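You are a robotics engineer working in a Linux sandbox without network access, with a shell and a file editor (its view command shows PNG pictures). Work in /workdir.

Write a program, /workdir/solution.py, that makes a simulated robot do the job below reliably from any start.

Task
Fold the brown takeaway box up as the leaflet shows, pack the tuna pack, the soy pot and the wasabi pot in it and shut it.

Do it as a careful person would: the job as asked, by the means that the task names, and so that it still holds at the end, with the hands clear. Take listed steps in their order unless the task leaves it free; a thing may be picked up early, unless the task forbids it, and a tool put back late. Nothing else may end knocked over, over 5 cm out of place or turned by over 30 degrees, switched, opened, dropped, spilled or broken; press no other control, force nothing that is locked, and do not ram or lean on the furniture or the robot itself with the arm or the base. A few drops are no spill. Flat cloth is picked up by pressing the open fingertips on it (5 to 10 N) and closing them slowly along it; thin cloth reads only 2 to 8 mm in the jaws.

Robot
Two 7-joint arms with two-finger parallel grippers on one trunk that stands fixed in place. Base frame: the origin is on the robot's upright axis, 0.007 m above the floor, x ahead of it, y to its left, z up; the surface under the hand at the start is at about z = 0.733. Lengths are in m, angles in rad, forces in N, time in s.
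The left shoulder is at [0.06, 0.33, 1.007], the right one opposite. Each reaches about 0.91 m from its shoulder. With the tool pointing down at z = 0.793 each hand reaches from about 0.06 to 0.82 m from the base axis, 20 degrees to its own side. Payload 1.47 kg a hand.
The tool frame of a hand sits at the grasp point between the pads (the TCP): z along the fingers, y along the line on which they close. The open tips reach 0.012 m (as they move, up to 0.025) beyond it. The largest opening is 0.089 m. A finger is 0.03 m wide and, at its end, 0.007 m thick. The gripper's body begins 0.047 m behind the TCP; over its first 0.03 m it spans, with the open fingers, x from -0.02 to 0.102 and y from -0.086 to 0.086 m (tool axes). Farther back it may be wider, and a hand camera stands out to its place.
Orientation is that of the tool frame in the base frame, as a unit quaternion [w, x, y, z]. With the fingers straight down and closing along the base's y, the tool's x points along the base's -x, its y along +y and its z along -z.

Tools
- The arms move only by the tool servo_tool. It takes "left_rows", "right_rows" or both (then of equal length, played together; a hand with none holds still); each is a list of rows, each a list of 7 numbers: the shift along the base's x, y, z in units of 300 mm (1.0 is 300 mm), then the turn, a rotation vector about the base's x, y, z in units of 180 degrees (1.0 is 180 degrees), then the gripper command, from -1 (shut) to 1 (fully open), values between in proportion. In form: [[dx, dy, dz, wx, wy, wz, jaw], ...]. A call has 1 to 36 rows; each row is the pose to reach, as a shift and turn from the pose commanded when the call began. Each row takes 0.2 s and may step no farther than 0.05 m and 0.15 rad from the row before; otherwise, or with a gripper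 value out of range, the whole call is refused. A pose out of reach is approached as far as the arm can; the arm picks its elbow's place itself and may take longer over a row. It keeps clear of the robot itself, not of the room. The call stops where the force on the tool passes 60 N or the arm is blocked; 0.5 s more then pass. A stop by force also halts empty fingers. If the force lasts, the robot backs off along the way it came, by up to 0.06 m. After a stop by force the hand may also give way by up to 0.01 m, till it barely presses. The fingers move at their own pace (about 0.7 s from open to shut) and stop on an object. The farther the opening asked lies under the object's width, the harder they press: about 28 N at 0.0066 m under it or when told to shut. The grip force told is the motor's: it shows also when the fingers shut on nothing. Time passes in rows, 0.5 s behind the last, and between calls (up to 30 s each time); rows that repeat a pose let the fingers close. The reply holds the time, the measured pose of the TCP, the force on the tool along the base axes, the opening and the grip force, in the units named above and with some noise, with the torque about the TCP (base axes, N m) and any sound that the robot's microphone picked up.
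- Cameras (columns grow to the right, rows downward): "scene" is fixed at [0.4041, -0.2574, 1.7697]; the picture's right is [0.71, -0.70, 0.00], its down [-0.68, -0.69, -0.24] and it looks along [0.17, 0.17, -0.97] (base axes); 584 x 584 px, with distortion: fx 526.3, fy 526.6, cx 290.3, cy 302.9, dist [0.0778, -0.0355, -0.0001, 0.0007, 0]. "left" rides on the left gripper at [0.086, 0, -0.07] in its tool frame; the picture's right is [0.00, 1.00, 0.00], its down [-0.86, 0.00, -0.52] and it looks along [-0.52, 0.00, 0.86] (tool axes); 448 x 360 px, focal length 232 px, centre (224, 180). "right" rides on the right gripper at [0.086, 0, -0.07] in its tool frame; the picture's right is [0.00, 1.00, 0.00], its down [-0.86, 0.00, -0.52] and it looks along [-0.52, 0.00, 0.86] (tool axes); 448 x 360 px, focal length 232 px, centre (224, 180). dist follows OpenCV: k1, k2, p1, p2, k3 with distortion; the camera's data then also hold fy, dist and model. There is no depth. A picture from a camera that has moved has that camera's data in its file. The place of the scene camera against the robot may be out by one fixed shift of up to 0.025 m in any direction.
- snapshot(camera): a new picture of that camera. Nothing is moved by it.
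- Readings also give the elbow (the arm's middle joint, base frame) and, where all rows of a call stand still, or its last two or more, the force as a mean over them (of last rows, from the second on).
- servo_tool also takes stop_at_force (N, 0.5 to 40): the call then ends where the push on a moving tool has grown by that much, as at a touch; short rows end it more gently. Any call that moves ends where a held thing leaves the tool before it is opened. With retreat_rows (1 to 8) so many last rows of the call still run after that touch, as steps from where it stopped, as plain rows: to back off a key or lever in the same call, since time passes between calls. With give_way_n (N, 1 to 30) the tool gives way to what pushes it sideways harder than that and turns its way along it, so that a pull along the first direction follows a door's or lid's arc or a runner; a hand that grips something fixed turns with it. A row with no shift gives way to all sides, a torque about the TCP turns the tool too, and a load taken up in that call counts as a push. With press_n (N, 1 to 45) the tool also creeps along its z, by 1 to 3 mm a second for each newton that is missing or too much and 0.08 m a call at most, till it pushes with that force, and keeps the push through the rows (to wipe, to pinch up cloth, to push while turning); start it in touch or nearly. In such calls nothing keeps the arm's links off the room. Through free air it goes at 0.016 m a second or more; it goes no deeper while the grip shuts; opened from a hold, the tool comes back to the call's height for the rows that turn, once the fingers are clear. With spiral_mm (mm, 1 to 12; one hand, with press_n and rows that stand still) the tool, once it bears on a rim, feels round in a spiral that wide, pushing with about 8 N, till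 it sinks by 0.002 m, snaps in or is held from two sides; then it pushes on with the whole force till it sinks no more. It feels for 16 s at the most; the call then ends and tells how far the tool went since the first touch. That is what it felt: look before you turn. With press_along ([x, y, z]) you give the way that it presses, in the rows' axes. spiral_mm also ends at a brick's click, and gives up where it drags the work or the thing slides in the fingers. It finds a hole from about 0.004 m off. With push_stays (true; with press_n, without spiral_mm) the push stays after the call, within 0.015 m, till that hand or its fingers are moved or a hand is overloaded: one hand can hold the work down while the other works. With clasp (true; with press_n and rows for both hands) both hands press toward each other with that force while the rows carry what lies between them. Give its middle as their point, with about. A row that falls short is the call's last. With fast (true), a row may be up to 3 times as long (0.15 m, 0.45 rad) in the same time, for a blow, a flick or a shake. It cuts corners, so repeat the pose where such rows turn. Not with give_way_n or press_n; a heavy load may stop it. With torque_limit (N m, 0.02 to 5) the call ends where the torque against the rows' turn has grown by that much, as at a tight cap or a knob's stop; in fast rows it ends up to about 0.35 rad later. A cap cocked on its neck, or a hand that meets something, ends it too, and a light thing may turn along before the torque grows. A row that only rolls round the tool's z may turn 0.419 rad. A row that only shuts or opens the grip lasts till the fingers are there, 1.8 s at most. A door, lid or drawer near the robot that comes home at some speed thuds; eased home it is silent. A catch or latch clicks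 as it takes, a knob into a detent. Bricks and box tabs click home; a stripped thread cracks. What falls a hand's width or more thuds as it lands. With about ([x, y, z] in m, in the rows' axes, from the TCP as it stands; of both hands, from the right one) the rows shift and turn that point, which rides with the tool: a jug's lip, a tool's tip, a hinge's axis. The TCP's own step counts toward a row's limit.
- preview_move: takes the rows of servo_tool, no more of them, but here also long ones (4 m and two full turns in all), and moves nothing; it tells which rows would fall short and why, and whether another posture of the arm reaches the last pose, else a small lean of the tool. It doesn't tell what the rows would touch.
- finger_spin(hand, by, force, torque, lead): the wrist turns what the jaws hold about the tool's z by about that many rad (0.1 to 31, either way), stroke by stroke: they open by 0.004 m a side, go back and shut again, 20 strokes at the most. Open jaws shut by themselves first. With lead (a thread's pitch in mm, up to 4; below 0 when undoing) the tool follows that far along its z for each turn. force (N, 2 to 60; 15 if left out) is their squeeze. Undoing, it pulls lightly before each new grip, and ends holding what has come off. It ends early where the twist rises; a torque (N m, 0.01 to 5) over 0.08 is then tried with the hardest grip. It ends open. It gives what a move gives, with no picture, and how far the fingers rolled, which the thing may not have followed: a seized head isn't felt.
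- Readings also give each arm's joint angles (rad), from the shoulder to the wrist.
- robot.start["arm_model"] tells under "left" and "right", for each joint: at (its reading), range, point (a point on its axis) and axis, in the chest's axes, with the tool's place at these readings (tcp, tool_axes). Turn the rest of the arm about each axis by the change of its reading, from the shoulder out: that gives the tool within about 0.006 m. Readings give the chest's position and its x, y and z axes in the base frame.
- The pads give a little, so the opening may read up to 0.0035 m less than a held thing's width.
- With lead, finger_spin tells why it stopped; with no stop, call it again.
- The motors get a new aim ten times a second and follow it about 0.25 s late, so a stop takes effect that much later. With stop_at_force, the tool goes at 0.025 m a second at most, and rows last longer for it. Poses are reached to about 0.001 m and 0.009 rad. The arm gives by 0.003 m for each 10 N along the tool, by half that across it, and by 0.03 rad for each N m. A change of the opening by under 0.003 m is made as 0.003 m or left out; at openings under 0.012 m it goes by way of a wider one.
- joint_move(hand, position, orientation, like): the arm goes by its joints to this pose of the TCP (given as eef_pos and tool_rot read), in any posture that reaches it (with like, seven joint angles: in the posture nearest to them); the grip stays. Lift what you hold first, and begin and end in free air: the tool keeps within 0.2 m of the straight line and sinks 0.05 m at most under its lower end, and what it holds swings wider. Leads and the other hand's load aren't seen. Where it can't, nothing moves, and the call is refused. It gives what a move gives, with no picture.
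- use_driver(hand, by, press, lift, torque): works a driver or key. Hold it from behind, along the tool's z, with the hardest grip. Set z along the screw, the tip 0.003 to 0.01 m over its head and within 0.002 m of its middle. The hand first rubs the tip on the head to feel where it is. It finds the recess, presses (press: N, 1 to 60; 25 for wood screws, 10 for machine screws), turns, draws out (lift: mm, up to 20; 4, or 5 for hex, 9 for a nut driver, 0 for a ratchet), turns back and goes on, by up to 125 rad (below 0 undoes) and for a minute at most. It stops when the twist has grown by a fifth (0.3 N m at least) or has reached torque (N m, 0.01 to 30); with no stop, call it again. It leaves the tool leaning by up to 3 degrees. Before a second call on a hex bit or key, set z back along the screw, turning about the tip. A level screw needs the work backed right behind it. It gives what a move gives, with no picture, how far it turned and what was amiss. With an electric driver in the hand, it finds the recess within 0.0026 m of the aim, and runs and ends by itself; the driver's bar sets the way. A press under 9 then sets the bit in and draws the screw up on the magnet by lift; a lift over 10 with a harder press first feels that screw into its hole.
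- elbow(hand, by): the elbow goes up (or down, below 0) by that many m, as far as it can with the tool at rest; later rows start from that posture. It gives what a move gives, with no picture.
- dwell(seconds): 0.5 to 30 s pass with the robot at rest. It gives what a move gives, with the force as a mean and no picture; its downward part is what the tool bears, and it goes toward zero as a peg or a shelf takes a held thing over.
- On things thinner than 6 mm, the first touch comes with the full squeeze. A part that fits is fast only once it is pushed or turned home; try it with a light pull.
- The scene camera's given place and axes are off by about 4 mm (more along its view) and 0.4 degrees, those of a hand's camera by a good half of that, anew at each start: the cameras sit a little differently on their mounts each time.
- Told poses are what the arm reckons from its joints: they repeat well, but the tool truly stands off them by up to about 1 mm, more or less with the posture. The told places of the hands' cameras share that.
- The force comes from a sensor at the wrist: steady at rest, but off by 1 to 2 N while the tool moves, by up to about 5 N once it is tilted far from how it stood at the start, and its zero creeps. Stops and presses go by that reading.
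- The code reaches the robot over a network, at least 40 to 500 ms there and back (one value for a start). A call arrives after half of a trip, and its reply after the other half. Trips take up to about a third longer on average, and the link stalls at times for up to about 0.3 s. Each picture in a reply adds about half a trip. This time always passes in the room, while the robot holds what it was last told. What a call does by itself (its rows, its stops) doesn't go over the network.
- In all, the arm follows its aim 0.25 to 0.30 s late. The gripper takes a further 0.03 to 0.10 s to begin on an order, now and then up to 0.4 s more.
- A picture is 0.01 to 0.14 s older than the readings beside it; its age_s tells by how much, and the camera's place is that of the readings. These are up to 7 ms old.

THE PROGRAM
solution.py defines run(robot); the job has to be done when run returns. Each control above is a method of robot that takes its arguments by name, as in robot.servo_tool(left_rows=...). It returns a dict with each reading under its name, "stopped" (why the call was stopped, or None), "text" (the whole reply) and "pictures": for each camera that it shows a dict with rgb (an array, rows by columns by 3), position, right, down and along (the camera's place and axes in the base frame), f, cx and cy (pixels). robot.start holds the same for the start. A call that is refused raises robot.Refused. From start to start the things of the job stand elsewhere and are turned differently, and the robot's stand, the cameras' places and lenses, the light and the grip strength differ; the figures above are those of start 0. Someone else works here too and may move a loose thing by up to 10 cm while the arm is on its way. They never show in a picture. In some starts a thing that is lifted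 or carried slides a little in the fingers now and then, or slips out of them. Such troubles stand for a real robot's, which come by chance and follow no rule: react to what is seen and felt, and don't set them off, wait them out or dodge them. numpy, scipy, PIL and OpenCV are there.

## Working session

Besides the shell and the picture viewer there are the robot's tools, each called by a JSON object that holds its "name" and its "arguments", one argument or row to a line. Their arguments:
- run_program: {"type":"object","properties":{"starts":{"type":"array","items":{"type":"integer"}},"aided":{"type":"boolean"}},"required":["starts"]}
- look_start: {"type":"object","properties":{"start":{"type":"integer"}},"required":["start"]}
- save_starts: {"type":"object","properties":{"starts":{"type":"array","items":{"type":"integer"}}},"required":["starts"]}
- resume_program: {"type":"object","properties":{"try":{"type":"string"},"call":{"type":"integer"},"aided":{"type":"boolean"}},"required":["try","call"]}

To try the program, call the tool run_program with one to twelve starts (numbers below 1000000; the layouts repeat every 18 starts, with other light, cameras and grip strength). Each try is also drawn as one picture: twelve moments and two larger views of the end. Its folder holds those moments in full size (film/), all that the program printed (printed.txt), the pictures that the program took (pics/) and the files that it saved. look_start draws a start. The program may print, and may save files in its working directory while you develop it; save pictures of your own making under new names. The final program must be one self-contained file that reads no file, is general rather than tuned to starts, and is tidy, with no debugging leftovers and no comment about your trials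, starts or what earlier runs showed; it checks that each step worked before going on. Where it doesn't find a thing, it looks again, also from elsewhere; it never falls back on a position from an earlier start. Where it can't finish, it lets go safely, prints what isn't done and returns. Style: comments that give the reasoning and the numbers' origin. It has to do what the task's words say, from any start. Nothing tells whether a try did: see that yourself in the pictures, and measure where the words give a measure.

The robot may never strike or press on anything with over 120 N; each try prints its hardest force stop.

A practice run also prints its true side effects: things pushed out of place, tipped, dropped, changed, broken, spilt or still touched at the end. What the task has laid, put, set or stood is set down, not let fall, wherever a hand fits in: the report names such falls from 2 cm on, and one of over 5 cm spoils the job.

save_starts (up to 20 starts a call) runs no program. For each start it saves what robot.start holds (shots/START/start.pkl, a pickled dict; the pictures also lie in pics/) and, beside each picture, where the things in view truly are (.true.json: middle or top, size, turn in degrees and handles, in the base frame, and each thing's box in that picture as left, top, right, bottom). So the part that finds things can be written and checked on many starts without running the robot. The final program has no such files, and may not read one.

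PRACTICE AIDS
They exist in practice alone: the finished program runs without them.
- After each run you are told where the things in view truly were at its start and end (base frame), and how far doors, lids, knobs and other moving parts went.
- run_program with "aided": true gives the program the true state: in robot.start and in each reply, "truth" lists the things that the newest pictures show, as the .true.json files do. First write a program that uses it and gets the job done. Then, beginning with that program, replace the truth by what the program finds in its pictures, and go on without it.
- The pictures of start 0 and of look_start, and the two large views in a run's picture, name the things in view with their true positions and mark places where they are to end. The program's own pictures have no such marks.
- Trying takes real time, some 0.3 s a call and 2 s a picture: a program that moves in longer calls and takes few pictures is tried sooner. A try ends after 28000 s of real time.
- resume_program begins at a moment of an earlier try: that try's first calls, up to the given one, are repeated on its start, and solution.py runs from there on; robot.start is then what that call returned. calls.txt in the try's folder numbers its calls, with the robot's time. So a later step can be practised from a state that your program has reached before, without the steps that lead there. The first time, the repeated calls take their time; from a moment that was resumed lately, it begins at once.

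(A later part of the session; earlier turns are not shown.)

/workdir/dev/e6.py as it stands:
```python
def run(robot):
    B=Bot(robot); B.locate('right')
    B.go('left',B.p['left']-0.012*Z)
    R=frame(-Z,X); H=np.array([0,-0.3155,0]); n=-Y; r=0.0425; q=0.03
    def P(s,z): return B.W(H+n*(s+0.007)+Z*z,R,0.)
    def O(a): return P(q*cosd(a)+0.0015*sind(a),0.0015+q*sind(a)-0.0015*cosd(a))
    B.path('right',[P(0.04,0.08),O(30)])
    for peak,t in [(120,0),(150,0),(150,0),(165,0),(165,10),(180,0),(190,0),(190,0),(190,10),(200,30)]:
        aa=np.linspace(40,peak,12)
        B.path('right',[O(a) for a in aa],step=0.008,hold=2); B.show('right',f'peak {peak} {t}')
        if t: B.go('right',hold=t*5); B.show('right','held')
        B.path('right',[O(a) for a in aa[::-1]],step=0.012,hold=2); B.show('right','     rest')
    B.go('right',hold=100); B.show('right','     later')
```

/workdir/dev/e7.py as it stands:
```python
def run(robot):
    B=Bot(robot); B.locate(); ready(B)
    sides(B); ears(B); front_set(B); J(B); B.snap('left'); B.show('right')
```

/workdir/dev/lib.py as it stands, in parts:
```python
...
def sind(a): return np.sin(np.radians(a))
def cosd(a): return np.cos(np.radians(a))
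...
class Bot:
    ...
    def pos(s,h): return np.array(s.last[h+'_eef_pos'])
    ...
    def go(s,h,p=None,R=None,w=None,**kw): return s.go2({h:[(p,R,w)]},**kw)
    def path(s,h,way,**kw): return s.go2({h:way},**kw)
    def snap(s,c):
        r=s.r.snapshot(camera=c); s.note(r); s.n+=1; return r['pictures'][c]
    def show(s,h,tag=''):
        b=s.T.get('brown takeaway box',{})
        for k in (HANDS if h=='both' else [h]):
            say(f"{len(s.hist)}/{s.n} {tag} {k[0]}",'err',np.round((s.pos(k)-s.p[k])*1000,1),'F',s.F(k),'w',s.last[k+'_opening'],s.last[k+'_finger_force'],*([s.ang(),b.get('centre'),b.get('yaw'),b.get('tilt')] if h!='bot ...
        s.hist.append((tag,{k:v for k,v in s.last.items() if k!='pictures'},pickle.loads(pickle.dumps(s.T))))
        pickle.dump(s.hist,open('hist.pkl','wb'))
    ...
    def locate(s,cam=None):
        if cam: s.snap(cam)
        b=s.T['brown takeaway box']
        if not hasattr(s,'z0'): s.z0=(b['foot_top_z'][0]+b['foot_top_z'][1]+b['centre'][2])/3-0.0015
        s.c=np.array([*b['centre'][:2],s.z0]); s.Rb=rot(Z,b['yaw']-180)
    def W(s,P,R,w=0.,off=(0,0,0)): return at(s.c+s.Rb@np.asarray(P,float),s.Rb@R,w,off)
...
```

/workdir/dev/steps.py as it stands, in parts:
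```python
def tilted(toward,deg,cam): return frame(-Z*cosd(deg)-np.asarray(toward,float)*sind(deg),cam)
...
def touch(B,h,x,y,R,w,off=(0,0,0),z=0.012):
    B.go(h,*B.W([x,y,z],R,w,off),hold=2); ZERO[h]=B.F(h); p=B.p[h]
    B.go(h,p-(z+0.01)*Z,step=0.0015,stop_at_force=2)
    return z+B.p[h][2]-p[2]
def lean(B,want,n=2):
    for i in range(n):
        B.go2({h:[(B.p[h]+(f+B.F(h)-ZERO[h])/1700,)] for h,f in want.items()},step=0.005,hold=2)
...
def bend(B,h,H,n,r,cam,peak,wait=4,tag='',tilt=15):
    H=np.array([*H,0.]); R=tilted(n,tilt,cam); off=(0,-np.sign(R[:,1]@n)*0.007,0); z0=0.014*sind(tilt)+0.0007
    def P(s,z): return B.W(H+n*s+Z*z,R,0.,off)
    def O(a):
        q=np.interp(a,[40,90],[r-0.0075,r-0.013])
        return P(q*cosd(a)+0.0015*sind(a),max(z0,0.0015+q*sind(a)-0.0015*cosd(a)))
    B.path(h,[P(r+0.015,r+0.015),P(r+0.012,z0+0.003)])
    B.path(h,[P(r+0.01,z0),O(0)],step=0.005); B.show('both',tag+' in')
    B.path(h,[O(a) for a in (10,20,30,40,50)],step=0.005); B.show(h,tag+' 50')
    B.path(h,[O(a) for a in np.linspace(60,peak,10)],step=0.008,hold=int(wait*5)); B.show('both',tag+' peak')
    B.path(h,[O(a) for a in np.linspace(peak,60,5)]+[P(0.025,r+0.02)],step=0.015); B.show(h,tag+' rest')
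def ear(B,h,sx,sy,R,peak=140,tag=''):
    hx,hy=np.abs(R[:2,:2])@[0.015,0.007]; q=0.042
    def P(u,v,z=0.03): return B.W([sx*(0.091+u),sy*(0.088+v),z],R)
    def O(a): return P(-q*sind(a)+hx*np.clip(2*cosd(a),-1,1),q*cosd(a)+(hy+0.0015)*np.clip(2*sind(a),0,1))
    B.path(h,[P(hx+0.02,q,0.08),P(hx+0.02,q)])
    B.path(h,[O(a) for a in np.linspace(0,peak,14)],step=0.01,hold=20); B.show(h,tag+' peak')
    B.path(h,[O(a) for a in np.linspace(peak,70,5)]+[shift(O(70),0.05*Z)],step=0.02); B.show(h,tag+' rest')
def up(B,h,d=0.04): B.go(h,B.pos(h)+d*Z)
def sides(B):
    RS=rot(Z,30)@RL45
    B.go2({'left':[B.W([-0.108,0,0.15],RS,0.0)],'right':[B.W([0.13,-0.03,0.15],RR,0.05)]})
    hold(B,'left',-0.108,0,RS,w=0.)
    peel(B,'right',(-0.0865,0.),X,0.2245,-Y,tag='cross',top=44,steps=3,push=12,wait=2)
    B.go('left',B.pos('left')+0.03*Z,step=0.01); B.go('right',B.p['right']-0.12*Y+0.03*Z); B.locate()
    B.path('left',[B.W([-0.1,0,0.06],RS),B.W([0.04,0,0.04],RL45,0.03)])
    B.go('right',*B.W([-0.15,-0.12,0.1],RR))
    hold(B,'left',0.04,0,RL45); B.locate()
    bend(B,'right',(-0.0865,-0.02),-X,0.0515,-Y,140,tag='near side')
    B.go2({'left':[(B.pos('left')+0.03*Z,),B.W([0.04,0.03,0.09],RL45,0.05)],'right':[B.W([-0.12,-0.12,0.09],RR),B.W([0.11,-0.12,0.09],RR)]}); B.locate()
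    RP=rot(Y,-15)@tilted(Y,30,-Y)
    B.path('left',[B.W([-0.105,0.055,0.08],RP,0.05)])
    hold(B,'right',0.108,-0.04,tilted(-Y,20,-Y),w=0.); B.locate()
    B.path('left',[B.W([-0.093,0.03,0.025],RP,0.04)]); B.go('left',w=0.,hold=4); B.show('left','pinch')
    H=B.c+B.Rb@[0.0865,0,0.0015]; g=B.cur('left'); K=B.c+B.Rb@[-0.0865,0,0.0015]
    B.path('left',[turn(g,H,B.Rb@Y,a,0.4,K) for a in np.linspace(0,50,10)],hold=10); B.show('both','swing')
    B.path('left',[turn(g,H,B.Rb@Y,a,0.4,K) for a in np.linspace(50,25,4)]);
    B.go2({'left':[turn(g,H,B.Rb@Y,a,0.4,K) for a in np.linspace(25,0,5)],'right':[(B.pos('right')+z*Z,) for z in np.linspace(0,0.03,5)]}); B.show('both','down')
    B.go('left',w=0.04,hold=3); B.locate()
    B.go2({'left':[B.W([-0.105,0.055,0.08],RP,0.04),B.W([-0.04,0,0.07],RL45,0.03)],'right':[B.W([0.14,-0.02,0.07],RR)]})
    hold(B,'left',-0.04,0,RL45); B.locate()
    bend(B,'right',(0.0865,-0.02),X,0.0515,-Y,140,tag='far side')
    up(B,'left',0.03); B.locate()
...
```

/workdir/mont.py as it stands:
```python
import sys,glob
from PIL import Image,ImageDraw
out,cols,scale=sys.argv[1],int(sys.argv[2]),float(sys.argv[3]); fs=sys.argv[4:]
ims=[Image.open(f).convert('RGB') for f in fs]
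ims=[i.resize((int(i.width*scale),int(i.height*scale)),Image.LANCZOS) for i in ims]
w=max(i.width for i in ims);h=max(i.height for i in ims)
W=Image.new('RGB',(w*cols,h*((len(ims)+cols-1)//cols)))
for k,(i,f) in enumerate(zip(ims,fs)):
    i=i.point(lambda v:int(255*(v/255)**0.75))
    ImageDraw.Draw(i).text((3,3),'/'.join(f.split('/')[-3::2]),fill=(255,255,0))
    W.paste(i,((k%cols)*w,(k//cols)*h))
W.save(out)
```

{"name": "resume_program", "arguments": {
  "try": "028_start1",
  "call": 101,
  "aided": true
}}

```text
start 1: the program ran to its end; ended at 283 s after 22 calls; force stops 0; side effects: takeaway is still touched; picture: runs/029_start1/film.png
truly, at the start (base frame, m): brown takeaway box middle [0.523, -0.13, 0.746], turned 177.0 degrees; tuna pack middle [0.501, 0.191, 0.758], turned 39.0 degrees; brown takeaway box inside top [0.523, -0.132, 0.747], turned 177.0 degrees; soy pot middle [0.457, 0.244, 0.759], turned 39.0 degrees; wasabi pot middle [0.412, 0.3, 0.759], turned 39.0 degrees; grinder nut middle [0.415, 0.442, 0.911], turned -87.0 degrees; grinder head middle [0.415, 0.442, 0.88], turned -87.0 degrees; brown takeaway box right side middle [0.411, -0.125, 0.746], turned to 0.0 degrees (shut 90.0, open 0.0); grinder barrel middle [0.415, 0.442, 0.816], turned -87.0 degrees; brown takeaway box right back ear middle [0.406, -0.241, 0.746], turned to 0.1 degrees (shut 90.0, open 0.0); brown takeaway box back wall middle [0.518, -0.247, 0.746], turned to 0.0 degrees (shut 90.0, open 0.0); brown takeaway box right front ear middle [0.417, -0.007, 0.746], turned to -0.0 degrees (shut 90.0, open 0.0); order tray middle [0.457, 0.244, 0.748], turned 39.0 degrees; brown takeaway box front wall middle [0.529, -0.013, 0.746],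 turned to 0.1 degrees (shut 90.0, open 0.0); grinder foot middle [0.415, 0.442, 0.828], turned -87.0 degrees; brown takeaway box wall top middle [0.531, 0.016, 0.746], turned to 0.0 degrees (shut 90.0, open 0.0)
truly, at the end (base frame, m): brown takeaway box middle [0.526, -0.132, 0.746], turned 178.0 degrees; tuna pack middle [0.501, 0.191, 0.758], turned 39.0 degrees; brown takeaway box inside top [0.526, -0.134, 0.747], turned 178.0 degrees; soy pot middle [0.457, 0.244, 0.759], turned 39.0 degrees; brown takeaway box inner wall middle [0.531, -0.013, 0.821], turned to 1.5 degrees (shut 90.0, open 0.0); brown takeaway box back wall middle [0.522, -0.249, 0.746], turned to 0.0 degrees (shut 90.0, open 0.0); brown takeaway box right back ear middle [0.456, -0.223, 0.778], turned to 77.8 degrees (shut 90.0, open 0.0); brown takeaway box left back ear middle [0.59, -0.229, 0.778], turned to 77.5 degrees (shut 90.0, open 0.0); brown takeaway box wall top middle [0.531, -0.013, 0.793], turned to 30.9 degrees (shut 90.0, open 0.0); brown takeaway box right side middle [0.433, -0.128, 0.771], turned to 73.5 degrees (shut 90.0, open 0.0); brown takeaway box left side middle [0.62, -0.136, 0.771], turned to 73.1 degrees (shut 90.0, open 0.0); brown takeaway box front wall middle [0.531, -0.027, 0.768], turned to 57.6 degrees (shut 90.0, open 0.0); brown takeaway box right front ear middle [0.464, -0.037, 0.779], turned to 81.9 degrees (shut 90.0, open 0.0); brown takeaway box left front ear middle [0.596, -0.042, 0.779], turned to 81.7 degrees (shut 90.0, open 0.0); brown takeaway box lid middle [0.517, -0.361, 0.746], turned to -0.0 degrees (shut 90.0, open 0.0); brown takeaway box right lid wing middle [0.415, -0.36, 0.746], turned to 1.3 degrees (shut 90.0, open 0.0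)
truly, parts that move: brown takeaway box right side turns from 90 (shut) to 0 (open) degrees: 0 at the start, 0 to 132.6 on the way, 73.5 at the end; brown takeaway box right back ear turns from 90 (shut) to 0 (open) degrees: 0.1 at the start, 0.1 to 136 on the way, 77.8 at the end; brown takeaway box back wall turns from 90 (shut) to 0 (open) degrees: 0 at the start, -2.9 to 13.7 on the way, 0 at the end; brown takeaway box right front ear turns from 90 (shut) to 0 (open) degrees: -0 at the start, -0.3 to 139 on the way, 81.9 at the end; brown takeaway box front wall turns from 90 (shut) to 0 (open) degrees: 0.1 at the start, -0.3 to 100.5 on the way, 57.6 at the end; brown takeaway box wall top turns from 90 (shut) to 0 (open) degrees: 0 at the start, 0 to 57.5 on the way, 30.9 at the end; brown takeaway box right lid wing turns from 90 (shut) to 0 (open) degrees: 0 at the start, 0 to 1.4 on the way, 1.3 at the end; brown takeaway box lid turns from 90 (shut) to 0 (open) degrees: -0 at the start, -0 to -0 on the way, -0 at the end
```

```bash
cd /workdir && ./L . 190; ls runs/029*/pics | tail -8
```

```text
runs/029_start1
0/4 fw 0 l err [ 0.7  8.5 -0.7] F [-0.3 11.7  2.8] w 0.0 21.3 fw=10 lbe=78 lfe=78 ls=72 rbe=78 rfe=78 rs=76 [0.526, -0.131, 0.746] 178.0 0
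1/5 fw 15 l err [1.3 4.6 0.4] F [0.3 6.5 2.6] w 0.0 21.2 fw=19 iw=4 lbe=78 lfe=78 ls=72 rbe=78 rfe=78 rs=76 wt=5 [0.526, -0.132, 0.746] 178.0 0
2/6 fw 30 l err [ 0.4  1.1 -0.1] F [1.1 2.7 1. ] w 0.0 21.3 fw=31 iw=7 lbe=78 lfe=78 ls=72 rbe=78 rfe=78 rs=76 wt=8 [0.526, -0.132, 0.746] 178.0 0
3/7 fw 50 l err [ 0.   0.1 -0.2] F [ 0.9  1.3 -0.2] w 0.0 21.0 fw=48 iw=8 lbe=78 lfe=78 ls=72 rbe=78 rfe=78 rs=76 wt=8 [0.526, -0.132, 0.746] 178.0 0
4/8 fw 70 l err [-0.3 -0.2  0.1] F [-0.2  1.5  0.2] w 0.0 21.2 fw=66 iw=7 lbe=78 lfe=80 ls=71 rbe=78 rfe=82 rs=74 wt=8 [0.526, -0.132, 0.746] 178.0 0
5/9 fw 80 l err [-0.6 -0.2  0.1] F [-0.2  1.8  0.8] w 0.0 20.8 fw=76 iw=7 lbe=78 lfe=84 ls=71 rbe=78 rfe=85 rs=74 wt=8 [0.526, -0.132, 0.746] 178.0 0
6/10 fw 90 l err [-0.5  0.2 -0.5] F [1.1 1.6 0.9] w 0.0 21.1 fw=85 iw=6 lbe=78 lfe=88 ls=71 rbe=78 rfe=88 rs=74 wt=7 [0.526, -0.132, 0.746] 178.0 0
7/11 top 10 l err [-0.3  0.2  0.1] F [0.3 1.8 0.5] w 0.0 21.3 fw=89 iw=6 lbe=78 lfe=90 ls=71 rbe=78 rfe=90 rs=74 wt=7 [0.526, -0.132, 0.746] 178.0 0
8/12 top 20 l err [-0.   0.3  0.5] F [0.6 1.7 2.1] w 0.0 21.5 fw=92 iw=7 lbe=78 lfe=95 ls=71 rbe=78 rfe=96 rs=74 wt=8 [0.526, -0.132, 0.746] 178.0 0
9/13 top 35 l err [-0.3  0.2  1. ] F [0.  2.1 3.5] w 0.0 20.8 fw=95 iw=10 lbe=78 lfe=106 ls=71 rbe=78 rfe=108 rs=73 wt=12 [0.526, -0.132, 0.746] 178.0 0
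10/14 top 50 l err [0.6 0.3 1.8] F [0.2 2.8 5.1] w 0.0 21.2 fw=97 iw=13 lbe=78 lfe=114 ls=70 rbe=78 rfe=118 rs=72 wt=20 [0.526, -0.132, 0.746] 178.0 0
11/15 top 70 l err [ 0.2 -0.5  3.4] F [0.2 2.  6.3] w 0.0 21.5 fw=98 iw=13 lbe=78 lfe=119 ls=70 rbe=78 rfe=120 rs=70 wt=40 [0.526, -0.132, 0.746] 178.0 0
12/16 top 90 l err [ 0.4 -1.4 11.3] F [-4.7  4.4 17.5] w 0.0 21.9 fw=100 iw=13 lbe=78 lfe=130 ls=72 rbe=78 rfe=131 rs=71 wt=49 [0.526, -0.132, 0.746] 178.0 0
13/17 top 105 l err [ 0.4 -3.3 19.8] F [-10.2   7.4  30.7] w 0.0 22.2 fw=100 iw=13 lbe=78 lfe=133 ls=72 rbe=78 rfe=134 rs=72 wt=52 [0.526, -0.132, 0.746] 178.0 0
14/21 rest l err [-0.3  0.1 -0.3] F [0.1 0.  0.7] w 0.0 21.1 fw=58 lbe=78 lfe=82 ls=73 rbe=78 rfe=82 rs=74 wt=31 [0.526, -0.132, 0.746] 178.0 0
131_left.json
131_left.png
152_right.json
152_right.png
153_left.json
153_left.png
156_right.json
156_right.png
```

```bash
cd /workdir && ls runs/029_start1/film; python3 mont.py v/m.png 3 1 runs/029_start1/pics/152_right.png runs/029_start1/pics/153_left.png runs/029_start1/pics/156_right.png
```

```text
00_0s.png
01_18s.png
02_37s.png
03_56s.png
04_78s.png
05_98s.png
06_117s.png
07_148s.png
08_181s.png
09_214s.png
10_253s.png
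11_283s.png
```

View /workdir/v/m.png

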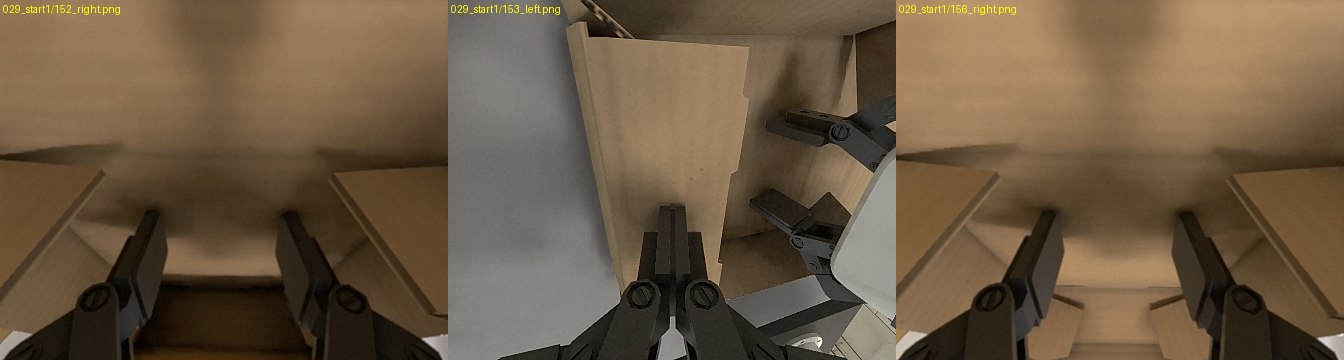

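```bash
cd /workdir && python3 - <<'E'
s=open('dev/steps.py').read()
s=s.replace("-Y,140,tag","-Y,156,tag")
s=s.replace("step=0.008,hold=int(wait*5)); B.show('both',tag+' peak')","step=0.008,hold=2)\n    for i in range(2): B.go(h,B.p[h]+np.clip(O(peak)[0]-B.pos(h),-0.006,0.006),step=0.003,hold=int(wait*2.5)); B.show(h,tag+' peak')")
s=s.replace("B.path(h,[P(hx+0.02,q,0.08),P(hx+0.02,q)])","B.path(h,[P(hx+0.045,0.03,0.08),P(hx+0.045,0.03)])").replace("np.linspace(0,peak,14)],step=0.01,hold=20","np.linspace(-30,peak,16)],step=0.01,hold=20")
open('dev/steps.py','w').write(s)
E
cat dev/lib.py dev/steps.py dev/e7.py > solution.py
```

```text
(no output)
```

{"name": "run_program", "arguments": {
  "starts": [1],
  "aided": true
}}

```text
start 1: the program ran to its end; ended at 254 s after 108 calls; force stops 0; side effects: takeaway is still touched; picture: runs/030_start1/film.png
truly, at the start (base frame, m): brown takeaway box middle [0.523, -0.13, 0.746], turned 177.0 degrees; tuna pack middle [0.501, 0.191, 0.758], turned 39.0 degrees; brown takeaway box inside top [0.523, -0.132, 0.747], turned 177.0 degrees; soy pot middle [0.457, 0.244, 0.759], turned 39.0 degrees; wasabi pot middle [0.412, 0.3, 0.759], turned 39.0 degrees; grinder nut middle [0.415, 0.442, 0.911], turned -87.0 degrees; grinder head middle [0.415, 0.442, 0.88], turned -87.0 degrees; brown takeaway box right side middle [0.411, -0.125, 0.746], turned to 0.0 degrees (shut 90.0, open 0.0); grinder barrel middle [0.415, 0.442, 0.816], turned -87.0 degrees; brown takeaway box right back ear middle [0.406, -0.241, 0.746], turned to 0.1 degrees (shut 90.0, open 0.0); brown takeaway box back wall middle [0.518, -0.247, 0.746], turned to 0.0 degrees (shut 90.0, open 0.0); brown takeaway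 box right front ear middle [0.417, -0.007, 0.746], turned to -0.0 degrees (shut 90.0, open 0.0); order tray middle [0.457, 0.244, 0.748], turned 39.0 degrees; brown takeaway box front wall middle [0.529, -0.013, 0.746], turned to 0.1 degrees (shut 90.0, open 0.0); grinder foot middle [0.415, 0.442, 0.828], turned -87.0 degrees; brown takeaway box wall top middle [0.531, 0.016, 0.746], turned to 0.0 degrees (shut 90.0, open 0.0)
truly, at the end (base frame, m): brown takeaway box middle [0.523, -0.129, 0.746], turned 178.0 degrees; tuna pack middle [0.501, 0.191, 0.758], turned 39.0 degrees; brown takeaway box inside top [0.523, -0.13, 0.747], turned 178.0 degrees; soy pot middle [0.457, 0.244, 0.759], turned 39.0 degrees; brown takeaway box inner wall middle [0.53, 0.044, 0.765], turned to 0.3 degrees (shut 90.0, open 0.0); brown takeaway box wall top middle [0.529, 0.016, 0.759], turned to 0.5 degrees (shut 90.0, open 0.0); brown takeaway box back wall middle [0.518, -0.246, 0.746], turned to 0.8 degrees (shut 90.0, open 0.0); brown takeaway box right back ear middle [0.46, -0.219, 0.772], turned to 81.0 degrees (shut 90.0, open 0.0); brown takeaway box front wall middle [0.527, -0.012, 0.752], turned to 13.2 degrees (shut 90.0, open 0.0); brown takeaway box left back ear middle [0.582, -0.224, 0.776], turned to 81.3 degrees (shut 90.0, open 0.0); brown takeaway box right front ear middle [0.468, -0.034, 0.772], turned to 81.6 degrees (shut 90.0, open 0.0); brown takeaway box right side middle [0.436, -0.125, 0.772], turned to 88.3 degrees (shut 90.0, open 0.0); brown takeaway box left side middle [0.613, -0.132, 0.771], turned to 80.9 degrees (shut 90.0, open 0.0); brown takeaway box left front ear middle [0.589, -0.038, 0.776], turned to 79.7 degrees (shut 90.0, open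 0.0); brown takeaway box lid middle [0.514, -0.358, 0.746], turned to -0.9 degrees (shut 90.0, open 0.0); brown takeaway box left lid wing middle [0.616, -0.365, 0.747], turned to 1.4 degrees (shut 90.0, open 0.0)
truly, parts that move: brown takeaway box right side turns from 90 (shut) to 0 (open) degrees: 0 at the start, 0 to 152.3 on the way, 88.3 at the end; brown takeaway box right back ear turns from 90 (shut) to 0 (open) degrees: 0.1 at the start, -50 to 139.9 on the way, 81 at the end; brown takeaway box back wall turns from 90 (shut) to 0 (open) degrees: 0 at the start, -0.3 to 15.6 on the way, 0.8 at the end; brown takeaway box right front ear turns from 90 (shut) to 0 (open) degrees: -0 at the start, -50.1 to 141.3 on the way, 81.6 at the end; brown takeaway box front wall turns from 90 (shut) to 0 (open) degrees: 0.1 at the start, -0.1 to 30.9 on the way, 13.2 at the end; brown takeaway box wall top turns from 90 (shut) to 0 (open) degrees: 0 at the start, 0 to 4.2 on the way, 0.5 at the end; brown takeaway box right lid wing turns from 90 (shut) to 0 (open) degrees: 0 at the start, 0 to 1.4 on the way, 1.3 at the end; brown takeaway box lid turns from 90 (shut) to 0 (open) degrees: -0 at the start, -0.9 to -0 on the way, -0.9 at the end
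```

```bash
cd /workdir && ./L . 170 | grep -v ' l err' | grep -v cross
```

```text
runs/030_start1
4/29 near side in r err [-5.4 -0.8 -1.3] F [-12.6  -0.5   6. ] w 0.0 23.0 rs=16 [0.526, -0.13, 0.746] 178.0 0
5/30 near side 50 r err [-2.5 -0.9 -1.8] F [-5.5  0.2 -0.7] w 0.0 22.2 rs=54 [0.526, -0.13, 0.746] 178.0 0
6/32 near side peak r err [ 0.1 -1.   4.4] F [-5.6 -1.6 12.3] w 0.0 22.8 rbe=-44 rfe=-44 rs=151 [0.526, -0.13, 0.746] 178.0 0
7/33 near side peak r err [ 1.6 -1.4  4.7] F [-3.2 -2.  11.3] w 0.0 22.4 rbe=-50 rfe=-50 rs=152 [0.526, -0.13, 0.746] 178.0 0
8/34 near side rest r err [-0.2 -1.2  0.1] F [ 0.1  0.5 -0.4] w 0.0 22.6 rbe=-24 rfe=-24 rs=89 [0.526, -0.13, 0.746] 178.0 0
10/43 swing r err [ 5.   1.7 13.9] F [-1.3  0.2 19.6] w 0.0 22.2 bw=16 llw=5 ls=45 rbe=-24 rfe=-23 rs=47 [0.554, -0.13, 0.814] 178.0 49
11/45 down r err [-0.8  0.3 -0.2] F [-0.1  0.3 -0.3] w 0.0 22.7 ls=21 rbe=-22 rfe=-23 rs=75 [0.524, -0.13, 0.747] 178.0 0
12/53 far side in r err [ 4.2 -0.5  4.9] F [ 8.9 -0.1  2.4] w 0.0 22.4 ls=26 rbe=-22 rfe=-23 rs=78 [0.524, -0.13, 0.746] 178.0 0
13/54 far side 50 r err [ 0.1 -0.3 -1.7] F [ 3.2 -0.2 -2.9] w 0.0 22.1 ls=60 rbe=-22 rfe=-23 rs=78 [0.523, -0.13, 0.746] 178.0 0
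14/56 far side peak r err [ 6.2 -0.3 10.1] F [ 6.1 -0.5 12. ] w 0.0 22.8 lbe=-27 lfe=-27 ls=146 rbe=-22 rfe=-23 rs=78 [0.523, -0.13, 0.746] 178.0 0
15/57 far side peak r err [ 5.3 -0.1 10. ] F [ 3.3 -1.7 12.7] w 0.0 22.6 lbe=-57 lfe=-57 ls=155 rbe=-22 rfe=-23 rs=78 [0.523, -0.13, 0.746] 178.0 0
16/58 far side rest r err [-0.8 -0.4  0.6] F [ 0.3 -0.3  0.3] w 0.0 21.9 lbe=-28 lfe=-28 ls=88 rbe=-22 rfe=-23 rs=78 [0.523, -0.13, 0.746] 178.0 0
17/67 back ear peak r err [-0.7  0.2 -0. ] F [-0.5 -0.2  0.4] w 0.0 23.0 lbe=140 lfe=-28 ls=84 rbe=-22 rfe=-23 rs=78 [0.523, -0.13, 0.746] 178.0 0
18/68 back ear rest r err [-0.9  0.1  0.5] F [ 0.   0.1 -0.1] w 0.0 22.5 lbe=81 lfe=-28 ls=83 rbe~-22 rfe=-23 rs=78 [0.523, -0.13, 0.746] 178.0 0
19/71 back ear peak r err [-0.4  0.2  0.6] F [ 0.4 -0.3  0.3] w 0.0 22.3 lbe=81 lfe=-28 ls=83 rbe=140 rfe=-23 rs=83 [0.523, -0.13, 0.746] 178.0 0
20/72 back ear rest r err [-0.4  0.4  0.6] F [ 0.   0.  -0.1] w 0.0 22.6 lbe=81 lfe=-28 ls=83 rbe=81 rfe=-23 rs=82 [0.523, -0.13, 0.746] 178.0 0
25/97 pinch r err [-0.5  0.1  0. ] F [-0.2  0.5  0.2] w 0.0027 25.1 lbe=81 lfe=80 ls=81 rbe=81 rfe=82 rs=90 [0.522, -0.129, 0.746] 178.0 0
26/98 swing r err [-1.3 -4.8 -0.6] F [-3.1 -7.1  1.7] w 0.0032 25.2 fw=31 lbe=81 lfe=80 ls=81 rbe=81 rfe=85 rs=90 wt=4 [0.522, -0.112, 0.803] 178.0 35
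27/101 down r err [ 0.2 -0.8  0.4] F [0.  0.  0.4] w 0.0027 24.8 fw=13 lbe=81 lfe=80 ls=81 rbe=81 rfe=82 rs=90 [0.523, -0.13, 0.746] 178.0 0
28/107 front set r err [3.8 0.8 9.5] F [-2.   1.5 18.3] w 0.0611 4.7 fw=13 lbe=81 lfe=80 ls=81 rbe=81 rfe=82 rs=88 [0.523, -0.129, 0.746] 178.0 0
{'left': [0.532, 0.412, -0.155, 2.108, 1.306, 0.819, -2.253], 'right': [-0.211, 0.391, 0.447, 2.26, 0.379, 0.466, 1.471]}
29/108  r err [3.8 0.8 9.5] F [-2.   1.5 18.3] w 0.0611 4.7 fw=13 lbe=81 lfe=80 ls=81 rbe=81 rfe=82 rs=88 [0.523, -0.129, 0.746] 178.0 0
```

```bash
cd /workdir && cat >> dev/steps.py <<'E'
def nudge(B,h,sx,y,R):
    hx=np.abs(R[0,:2])@[0.015,0.007]
    def P(u,z=0.03): return B.W([sx*(0.088+hx+u),y,z],R)
    B.path(h,[P(0.025,0.08),P(0.025)]); B.go(h,*P(-0.002),step=0.008,hold=15); B.show(h,'nudge'); B.path(h,[P(0.01),P(0.01,0.08)],step=0.02); B.show(h,'nudged')
def front_up(B):
    R=tilted(Y,15,X); off=(0,-np.sign(R[:,1]@Y)*0.007,0)
    def P(s,z): return B.W([0,0.0915+s,z],R,0.,off)
    def O(a):
        q=np.interp(a,[20,60],[0.1,0.092]); return P(q*cosd(a)+0.0015*sind(a),max(0.005,0.0015+q*sind(a)-0.0015*cosd(a)))
    B.path('left',[P(0.12,0.1),P(0.12,0.008)])
    B.path('left',[O(a) for a in np.linspace(0,90,10)],step=0.008); B.show('left','fw')
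    for a in (35,60,80,100):
        B.path('left',[P(-0.044*sind(b)+0.0015*cosd(b),0.0535+0.04*cosd(b)) for b in (a-12,a)],step=0.005); B.show('left','top %d'%a)
    B.go('left',hold=20)
    B.path('left',[P(-0.04,0.075),P(0,0.09),P(0.07,0.09)],step=0.015); B.show('left','rest')
def roll(B):
    def P(s,z,t,w):
        R=tilted(Y,t,X); return B.W([0,0.093+s,z],R,w,(0,np.sign(R[:,1]@Y)*w/2,0))
    B.path('left',[P(0.1,0.07,52,0.055),P(0.085,0.04,52,0.055)])
    for q in [(0.03,0.04,52,0.055),(0.002,0.04,52,0.055),(0.001,0.04,25,0.05),(0.001,0.038,0,0.045),(0.001,0.025,0,0.037),(0.001,0.013,0,0.03),(0,0.013,0,0.02),(0,0.013,0,0.014),(-0.0049,0.012,0,0.)]:
        B.go('left',*P(*q),step=0.006,turn=0.08); B.show('left','roll %s'%(q,))
    B.go('left',hold=4); B.go('left',w=0.03,hold=2); B.show('left','open'); up(B,'left',0.08); B.show('left','done')
E
cat > dev/e10.py <<'E'
def run(robot):
    B=Bot(robot); B.locate()
    lean(B,{'right':-20*Z})
    B.go('left',*B.W([0.05,0.15,0.1],tilted(Y,10,X)))
    nudge(B,'left',1,0.06,tilted(Y,10,X))
    front_up(B); B.locate(); roll(B); B.snap('left'); B.snap('scene')
E
cat dev/lib.py dev/steps.py dev/e10.py > solution.py
```

```text
(no output)
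```

{"name": "resume_program", "arguments": {
  "try": "030_start1",
  "call": 108,
  "aided": true
}}

```text
start 1: the program ran to its end; ended at 321 s after 31 calls; force stops 0; side effects: takeaway is still touched; picture: runs/031_start1/film.png
truly, at the start (base frame, m): brown takeaway box middle [0.523, -0.13, 0.746], turned 177.0 degrees; tuna pack middle [0.501, 0.191, 0.758], turned 39.0 degrees; brown takeaway box inside top [0.523, -0.132, 0.747], turned 177.0 degrees; soy pot middle [0.457, 0.244, 0.759], turned 39.0 degrees; wasabi pot middle [0.412, 0.3, 0.759], turned 39.0 degrees; grinder nut middle [0.415, 0.442, 0.911], turned -87.0 degrees; grinder head middle [0.415, 0.442, 0.88], turned -87.0 degrees; brown takeaway box right side middle [0.411, -0.125, 0.746], turned to 0.0 degrees (shut 90.0, open 0.0); grinder barrel middle [0.415, 0.442, 0.816], turned -87.0 degrees; brown takeaway box right back ear middle [0.406, -0.241, 0.746], turned to 0.1 degrees (shut 90.0, open 0.0); brown takeaway box back wall middle [0.518, -0.247, 0.746], turned to 0.0 degrees (shut 90.0, open 0.0); brown takeaway box right front ear middle [0.417, -0.007, 0.746], turned to -0.0 degrees (shut 90.0, open 0.0); order tray middle [0.457, 0.244, 0.748], turned 39.0 degrees; brown takeaway box front wall middle [0.529, -0.013, 0.746], turned to 0.1 degrees (shut 90.0, open 0.0); grinder foot middle [0.415, 0.442, 0.828], turned -87.0 degrees; brown takeaway box wall top middle [0.531, 0.016, 0.746], turned to 0.0 degrees (shut 90.0, open 0.0)
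truly, at the end (base frame, m): brown takeaway box middle [0.523, -0.128, 0.746], turned 178.0 degrees; tuna pack middle [0.501, 0.191, 0.758], turned 39.0 degrees; brown takeaway box inside top [0.523, -0.129, 0.747], turned 178.0 degrees; soy pot middle [0.457, 0.244, 0.759], turned 39.0 degrees; wasabi pot middle [0.412, 0.3, 0.759], turned 39.0 degrees; brown takeaway box inner wall middle [0.526, -0.026, 0.805], turned to 68.1 degrees (shut 90.0, open 0.0); brown takeaway box right back ear middle [0.46, -0.218, 0.773], turned to 81.0 degrees (shut 90.0, open 0.0); brown takeaway box back wall middle [0.519, -0.245, 0.746], turned to 0.7 degrees (shut 90.0, open 0.0); brown takeaway box left back ear middle [0.579, -0.222, 0.772], turned to 81.3 degrees (shut 90.0, open 0.0); brown takeaway box wall top middle [0.527, -0.004, 0.79], turned to 32.4 degrees (shut 90.0, open 0.0); brown takeaway box right side middle [0.435, -0.125, 0.772], turned to 87.9 degrees (shut 90.0, open 0.0); brown takeaway box front wall middle [0.526, -0.02, 0.766], turned to 51.9 degrees (shut 90.0, open 0.0); brown takeaway box left side middle [0.61, -0.13, 0.772], turned to 87.9 degrees (shut 90.0, open 0.0); brown takeaway box left front ear middle [0.584, -0.039, 0.773], turned to 85.7 degrees (shut 90.0, open 0.0); brown takeaway box right front ear middle [0.467, -0.035, 0.773], turned to 85.7 degrees (shut 90.0, open 0.0); brown takeaway box lid middle [0.515, -0.357, 0.746], turned to -0.9 degrees (shut 90.0, open 0.0)
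truly, parts that move: brown takeaway box right side turns from 90 (shut) to 0 (open) degrees: 0 at the start, 0 to 152.3 on the way, 87.9 at the end; brown takeaway box right back ear turns from 90 (shut) to 0 (open) degrees: 0.1 at the start, -50 to 139.9 on the way, 81 at the end; brown takeaway box back wall turns from 90 (shut) to 0 (open) degrees: 0 at the start, -0.3 to 15.6 on the way, 0.7 at the end; brown takeaway box right front ear turns from 90 (shut) to 0 (open) degrees: -0 at the start, -50.1 to 141.3 on the way, 85.7 at the end; brown takeaway box front wall turns from 90 (shut) to 0 (open) degrees: 0.1 at the start, -0.1 to 91.2 on the way, 51.9 at the end; brown takeaway box wall top turns from 90 (shut) to 0 (open) degrees: 0 at the start, 0 to 61.6 on the way, 32.4 at the end; brown takeaway box right lid wing turns from 90 (shut) to 0 (open) degrees: 0 at the start, 0 to 1.4 on the way, 1.3 at the end; brown takeaway box lid turns from 90 (shut) to 0 (open) degrees: -0 at the start, -1 to -0 on the way, -0.9 at the end
```

```bash
cd /workdir && ./L . 210 | sed 's/[lr]be.[0-9]* //g'
```

```text
runs/031_start1
0/5 nudge l err [1.7 1.1 1. ] F [3.1 0.3 0.6] w 0.0 21.7 fw=11 lfe=80 ls=90 rfe=82 rs=88 [0.523, -0.129, 0.746] 178.0 0
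1/6 nudged l err [ 0.1 -0.1 -0.2] F [-0.1  0.3  0.7] w 0.0 22.6 fw=11 lfe=80 ls=89 rfe=82 rs=88 [0.523, -0.129, 0.746] 178.0 0
2/8 fw l err [-0.2 -0.2 -0.2] F [-0.4  1.6  1.1] w 0.0 22.2 fw=86 iw=7 lfe=89 ls=83 rfe=89 rs=84 wt=7 [0.523, -0.129, 0.746] 178.0 0
3/9 top 35 l err [0.5 2.  0.6] F [0.4 4.1 2.2] w 0.0 22.6 fw=91 iw=13 lfe=96 ls=83 rfe=97 rs=84 wt=19 [0.523, -0.129, 0.746] 178.0 0
4/10 top 60 l err [0.5 1.4 1.3] F [0.5 3.3 3.4] w 0.0 22.6 fw=91 iw=13 lfe=97 ls=83 rfe=99 rs=84 wt=46 [0.523, -0.129, 0.746] 178.0 0
5/11 top 80 l err [1.  0.1 4. ] F [-1.   3.6  6.7] w 0.0 22.9 fw=91 iw=16 lfe=99 ls=84 rfe=100 rs=84 wt=62 [0.523, -0.129, 0.746] 178.0 0
6/12 top 100 l err [ 1.8 -1.1  7.7] F [ 0.4  1.7 10.5] w 0.0 21.8 fw=91 iw=47 lfe=97 ls=84 rfe=98 rs=84 wt=54 [0.523, -0.129, 0.746] 178.0 0
7/14 rest l err [-0.5  0.3  0.2] F [0.2 0.2 0.6] w 0.0 22.0 fw=52 iw=26 lfe=84 ls=85 rfe=84 rs=85 wt=30 [0.523, -0.129, 0.746] 178.0 0
8/16 roll (0.03, 0.04, 52, 0.055) l err [ 0.1  0.1 -0.4] F [0.6 0.7 3.3] w 0.0548 0.1 fw=67 iw=28 lfe=86 ls=84 rfe=86 rs=84 wt=34 [0.523, -0.129, 0.746] 178.0 0
9/17 roll (0.002, 0.04, 52, 0.055) l err [0.2 0.4 0. ] F [0.3 2.4 3.6] w 0.0552 0.6 fw=84 iw=27 lfe=89 ls=84 rfe=89 rs=84 wt=32 [0.523, -0.129, 0.746] 178.0 0
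10/18 roll (0.001, 0.04, 25, 0.05) l err [0.5 0.  0.7] F [-0.3  0.3  3.2] w 0.0504 0.4 fw=89 iw=37 lfe=92 ls=84 rfe=91 rs=84 wt=48 [0.523, -0.129, 0.746] 178.0 0
11/19 roll (0.001, 0.038, 0, 0.045) l err [ 0.3 -0.3  2. ] F [0.  0.1 3.6] w 0.0447 1.0 fw=91 iw=55 lfe=95 ls=85 rfe=95 rs=85 wt=59 [0.523, -0.129, 0.746] 178.0 0
12/21 roll (0.001, 0.025, 0, 0.037) l err [ 1.1 -0.7  2.6] F [ 1.6 -0.2  3.3] w 0.0363 1.7 fw=90 iw=76 lfe=92 ls=86 rfe=92 rs=86 wt=59 [0.523, -0.129, 0.746] 178.0 0
13/23 roll (0.001, 0.013, 0, 0.03) l err [ 1.5 -0.8  2.8] F [0.1 0.4 3.1] w 0.03 1.5 fw=89 iw=94 lfe=90 ls=87 rfe=90 rs=87 wt=58 [0.523, -0.129, 0.746] 178.0 0
14/24 roll (0, 0.013, 0, 0.02) l err [1.1 0.2 1.2] F [2.7 0.  2.4] w 0.0208 3.6 fw=89 iw=104 lfe=90 ls=87 rfe=90 rs=87 wt=59 [0.523, -0.129, 0.746] 178.0 0
15/25 roll (0, 0.013, 0, 0.014) l err [ 0.2 -0.3  0.1] F [0.9 0.2 0.7] w 0.0147 2.6 fw=90 iw=114 lfe=90 ls=88 rfe=90 rs=88 wt=58 [0.523, -0.129, 0.746] 178.0 0
16/26 roll (-0.0049, 0.012, 0, 0.0) l err [0.5 0.1 1.3] F [0.3 0.8 2.4] w 0.0092 28.0 fw=90 iw=120 lfe=90 ls=88 rfe=90 rs=88 wt=59 [0.523, -0.13, 0.746] 178.0 0
17/28 open l err [ 0.1 -0.4  0.4] F [-0.6 -1.6  0.2] w 0.0304 1.2 fw=89 iw=111 lfe=90 ls=88 rfe=90 rs=88 wt=53 [0.523, -0.129, 0.746] 178.0 0
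18/29 done l err [0.4 0.1 0.2] F [-0.2  0.1 -0.2] w 0.03 0.0 fw=52 iw=68 lfe=86 ls=88 rfe=86 rs=88 wt=32 [0.523, -0.128, 0.746] 178.0 0
```

```bash
cd /workdir && python3 - <<'E'
s=open('dev/steps.py').read()
a=s.index('def roll(')
s=s[:a]+'''def roll(B):
    def P(s,z,t,w):
        R=tilted(Y,t,X); return B.W([0.03,0.093+s,z],R,w,(0,np.sign(R[:,1]@Y)*w/2,0))
    B.path('left',[P(0.1,0.07,52,0.055),P(0.085,0.04,52,0.055)])
    B.path('left',[P(*q) for q in [(0.03,0.04,52,0.055),(0.002,0.04,52,0.055),(0.001,0.04,25,0.05),(0.001,0.038,0,0.045),(0.001,0.025,0,0.037),(0.001,0.013,0,0.028)]],step=0.008,turn=0.1); B.show('left','roll')
    B.go('left',*P(0,0.012,0,0.0098),hold=3); B.show('left','squeezed')
    up(B,'right',0.03); B.locate(); R=tilted(-X,25,-Y)
    B.path('right',[B.W([0,-0.04,0.09],RH,0.06),B.W([-0.09,0,0.09],R),B.W([-0.07,0.088,0.09],R)])
    touch(B,'right',-0.05,0.088,R,0.,z=0.07); B.show('both','touch')
    for f in (8,16,25): lean(B,{'right':-f*Z},1); B.show('both','press')
    B.path('right',[B.W([-0.07,0.088,0.09],R),B.W([-0.12,0,0.12],R)])
    B.go('left',*P(0.01,0.014,0,0.03),hold=2); B.show('left','open'); up(B,'left',0.08); B.show('left','done')
'''
open('dev/steps.py','w').write(s)
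E
cat dev/lib.py dev/steps.py dev/e10.py > solution.py
```

```text
(no output)
```

{"name": "resume_program", "arguments": {
  "try": "030_start1",
  "call": 108,
  "aided": true
}}

```text
start 1: the program crashed; ended at 307 s after 19 calls; force stops 0; side effects: takeaway front is still touched; takeaway inner is still touched; picture: runs/032_start1/film.png
truly, at the start (base frame, m): brown takeaway box middle [0.523, -0.13, 0.746], turned 177.0 degrees; tuna pack middle [0.501, 0.191, 0.758], turned 39.0 degrees; brown takeaway box inside top [0.523, -0.132, 0.747], turned 177.0 degrees; soy pot middle [0.457, 0.244, 0.759], turned 39.0 degrees; wasabi pot middle [0.412, 0.3, 0.759], turned 39.0 degrees; grinder nut middle [0.415, 0.442, 0.911], turned -87.0 degrees; grinder head middle [0.415, 0.442, 0.88], turned -87.0 degrees; brown takeaway box right side middle [0.411, -0.125, 0.746], turned to 0.0 degrees (shut 90.0, open 0.0); grinder barrel middle [0.415, 0.442, 0.816], turned -87.0 degrees; brown takeaway box right back ear middle [0.406, -0.241, 0.746], turned to 0.1 degrees (shut 90.0, open 0.0); brown takeaway box back wall middle [0.518, -0.247, 0.746], turned to 0.0 degrees (shut 90.0, open 0.0); brown takeaway box right front ear middle [0.417, -0.007, 0.746], turned to -0.0 degrees (shut 90.0, open 0.0); order tray middle [0.457, 0.244, 0.748], turned 39.0 degrees; brown takeaway box front wall middle [0.529, -0.013, 0.746], turned to 0.1 degrees (shut 90.0, open 0.0); grinder foot middle [0.415, 0.442, 0.828], turned -87.0 degrees; brown takeaway box wall top middle [0.531, 0.016, 0.746], turned to 0.0 degrees (shut 90.0, open 0.0)
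truly, at the end (base frame, m): brown takeaway box middle [0.522, -0.131, 0.746], turned 178.0 degrees; tuna pack middle [0.501, 0.191, 0.758], turned 39.0 degrees; brown takeaway box inside top [0.522, -0.132, 0.748], turned 178.0 degrees; soy pot middle [0.457, 0.244, 0.759], turned 39.0 degrees; wasabi pot middle [0.412, 0.3, 0.759], turned 39.0 degrees; brown takeaway box left front ear middle [0.583, -0.044, 0.773], turned to 90.0 degrees (shut 90.0, open 0.0); brown takeaway box inner wall middle [0.525, -0.045, 0.775], turned to 118.9 degrees (shut 90.0, open 0.0); brown takeaway box front wall middle [0.525, -0.039, 0.772], turned to 90.5 degrees (shut 90.0, open 0.0); brown takeaway box wall top middle [0.525, -0.043, 0.799], turned to 60.6 degrees (shut 90.0, open 0.0); brown takeaway box right front ear middle [0.467, -0.04, 0.773], turned to 90.0 degrees (shut 90.0, open 0.0); brown takeaway box left side middle [0.609, -0.134, 0.772], turned to 87.9 degrees (shut 90.0, open 0.0); brown takeaway box right side middle [0.434, -0.127, 0.772], turned to 87.9 degrees (shut 90.0, open 0.0); brown takeaway box left back ear middle [0.578, -0.225, 0.773], turned to 81.3 degrees (shut 90.0, open 0.0); brown takeaway box right back ear middle [0.459, -0.221, 0.773], turned to 81.0 degrees (shut 90.0, open 0.0); brown takeaway box back wall middle [0.518, -0.248, 0.746], turned to 0.8 degrees (shut 90.0, open 0.0); box leaflet middle [0.805, 0.044, 0.877], turned -86.0 degrees
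truly, parts that move: brown takeaway box right side turns from 90 (shut) to 0 (open) degrees: 0 at the start, 0 to 88.3 on the way, 87.9 at the end; brown takeaway box right back ear turns from 90 (shut) to 0 (open) degrees: 0.1 at the start, 0.1 to 81 on the way, 81 at the end; brown takeaway box back wall turns from 90 (shut) to 0 (open) degrees: 0 at the start, 0 to 0.8 on the way, 0.8 at the end; brown takeaway box right front ear turns from 90 (shut) to 0 (open) degrees: -0 at the start, -0 to 100.2 on the way, 90 at the end; brown takeaway box front wall turns from 90 (shut) to 0 (open) degrees: 0.1 at the start, 0.1 to 91.2 on the way, 90.5 at the end; brown takeaway box wall top turns from 90 (shut) to 0 (open) degrees: 0 at the start, 0 to 60.8 on the way, 60.6 at the end; brown takeaway box inner wall turns from 90 (shut) to 0 (open) degrees: 0.3 at the start, 0.3 to 118.9 on the way, 118.9 at the end; brown takeaway box left back ear turns from 90 (shut) to 0 (open) degrees: 81.3 at the start, 81.3 to 81.3 on the way, 81.3 at the end
Traceback (most recent call last):
  File "solution.py", line 253, in run
    front_up(B); B.locate(); roll(B); B.snap('left'); B.snap('scene')
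                             ~~~~^^^
  File "solution.py", line 243, in roll
    B.path('right',[B.W([0,-0.04,0.09],RH,0.06),B.W([-0.09,0,0.09],R),B.W([-0.07,0.088,0.09],R)])
    ~~~~~~^^^^^^^^^^^^^^^^^^^^^^^^^^^^^^^^^^^^^^^^^^^^^^^^^^^^^^^^^^^^^^^^^^^^^^^^^^^^^^^^^^^^^^^
  File "solution.py", line 94, in path
    def path(s,h,way,**kw): return s.go2({h:way},**kw)
                                   ~~~~~^^^^^^^^^^^^^^
  File "solution.py", line 92, in go2
    return s.play(out,**kw)
           ~~~~~~^^^^^^^^^^
  File "solution.py", line 69, in play
    if short: say({h:s.last[h+'_joint angles'] for h in HANDS}); raise SystemError('short')
                                                                 ^^^^^^^^^^^^^^^^^^^^^^^^^^
SystemError: short
```

```bash
cd /workdir && ./L . 210 | sed 's/[lr]be.[0-9]* //g' | tail -n +8
```

```text
6/12 top 100 l err [ 1.8 -1.6  7.8] F [-0.2  2.  10.7] w 0.0 22.7 fw=91 iw=47 lfe=97 ls=84 rfe=98 rs=84 wt=53 [0.523, -0.13, 0.746] 178.0 0
7/14 rest l err [-0.1 -0.4 -0.3] F [0.1 0.4 0.9] w 0.0 22.7 fw=52 iw=26 lfe=84 ls=85 rfe=84 rs=85 wt=30 [0.523, -0.13, 0.746] 178.0 0
8/16 roll l err [ 3.4 -0.1  6. ] F [ 1.6 -0.2  6.7] w 0.0275 4.0 fw=90 iw=101 lfe=91 ls=86 rfe=91 rs=86 wt=51 [0.523, -0.13, 0.746] 178.0 0
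9/17 squeezed l err [0.8 0.9 0.5] F [3.  0.8 1.6] w 0.0092 4.7 fw=90 iw=119 lfe=90 ls=88 rfe=90 rs=88 wt=60 [0.523, -0.13, 0.746] 178.0 0
   ! 19 ['right hand out of reach, approached as far as the arm can: row 10 (row 10: the arm would meet the other arm; short by 0.013 m and 0.0 rad)']
{'left': [1.119, 0.836, -0.623, 1.531, 0.559, 0.956, 0.29], 'right': [-0.403, 0.12, 1.082, 2.438, -0.923, 0.475, 3.061]}
```

```bash
cd /workdir && cat kin.py; python3 -c "
import pickle
s=pickle.load(open('shots/1/start.pkl','rb'))
for h in ('left','right'):
    m=s['arm_model'][h]
    print(h,[j['range'] for j in m['joints']] if 'joints' in m else m)
"; ls runs/032_start1/film | tail -2
```

```text
import pickle,numpy as np
from scipy.spatial.transform import Rotation as Rot
from scipy.optimize import least_squares
S=pickle.load(open('/workdir/shots/1/start.pkl','rb'))
M=S['arm_model']
C=np.array(S['chest position'])
def fk(h,q,pts=False):
    m=M[h]; R=np.eye(3); t=np.zeros(3); P=[]
    for ax,at,p,a in zip(m['axis'],m['at'],m['point'],q):
        r=Rot.from_rotvec(np.array(ax)/np.linalg.norm(ax)*(a-at)).as_matrix(); p=np.array(p)
        P.append(C+t+R@p)
        t=t+R@(p-r@p); R=R@r
    p=C+t+R@np.array(m['tcp']); Rt=R@Rot.from_matrix(np.array(m['tool_axes']).T).as_matrix()
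    return (p,Rt,P) if pts else (p,Rt)
def ik(h,p,R,q0=None):
    m=M[h]; q0=np.array(m['at']) if q0 is None else np.array(q0)
    lo,hi=np.array(m['range']).T
    def f(q):
        a,b=fk(h,q); return np.r_[a-p,0.2*Rot.from_matrix(b@R.T).as_rotvec(),1e-4*(q-q0)]
    r=least_squares(f,np.clip(q0,lo+1e-3,hi-1e-3),bounds=(lo,hi)); return r.x,np.linalg.norm(r.fun[:6])
left {'at': [1.47445, -0.84945, -0.99815, 2.14536, -0.68207, 1.55299, -2.44957], 'range': [[-3.05433, 3.05433], [-2.02458, 2.05949], [-3.05433, 3.05433], [-0.05236, 3.15905], [-3.05433, 3.05433], [-1.65806, 3.10669], [-3.05433, 3.05433]], 'point': [[0.06, 0.33, 0.0], [0.06, 0.33, 0.0], [0.0389, 0.549, 0.1935], [0.0846, 0.5345, 0.2149], [0.3804, 0.3533, 0.269], [0.3804, 0.3533, 0.269], [0.4389, 0.3047, 0.172]], 'axis': [[0.0, 0.0, -1.0], [0.9954, 0.0961, 0.0], [0.0722, -0.7474, -0.6604], [0.4859, 0.6046, -0.6311], [-0.7704, 0.6374, 0.0174], [0.6374, 0.7705, -0.001], [0.0004, 0.001, 1.0]], 'slides': [False, False, False, False, False, False, False], 'tcp': [0.4389, 0.3046, 0.0222], 'tool_axes': [[-1.0, -0.0008, 0.0004], [-0.0008, 1.0, -0.001], [-0.0004, -0.001, -1.0]]}
right {'at': [1.00566, -0.18361, -0.50684, 2.13855, -0.09721, 1.16501, -2.59635], 'range': [[-3.05433, 3.05433], [-2.02458, 2.05949], [-3.05433, 3.05433], [-0.05236, 3.15905], [-3.05433, 3.05433], [-1.65806, 3.10669], [-3.05433, 3.05433]], 'point': [[0.06, -0.33, 0.0], [0.06, -0.33, 0.0], [0.0313, -0.3752, 0.2881], [0.077, -0.3507, 0.2965], [0.3762, -0.1784, 0.2324], [0.3762, -0.1784, 0.2324], [0.4413, -0.1391, 0.1355]], 'axis': [[0.0, 0.0, 1.0], [-0.8445, 0.5356, 0.0], [-0.0978, -0.1542, 0.9832], [-0.4828, 0.8713, 0.0886], [0.7864, 0.4758, -0.394], [-0.5179, 0.8555, -0.0005], [0.001, 0.0, -1.0]], 'slides': [False, False, False, False, False, False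, False], 'tcp': [0.4415, -0.1391, -0.0143], 'tool_axes': [[-1.0, 0.0008, -0.001], [0.0008, 1.0, 0.0], [0.001, 0.0, -1.0]]}
10_307s.png
11_307s.png
```

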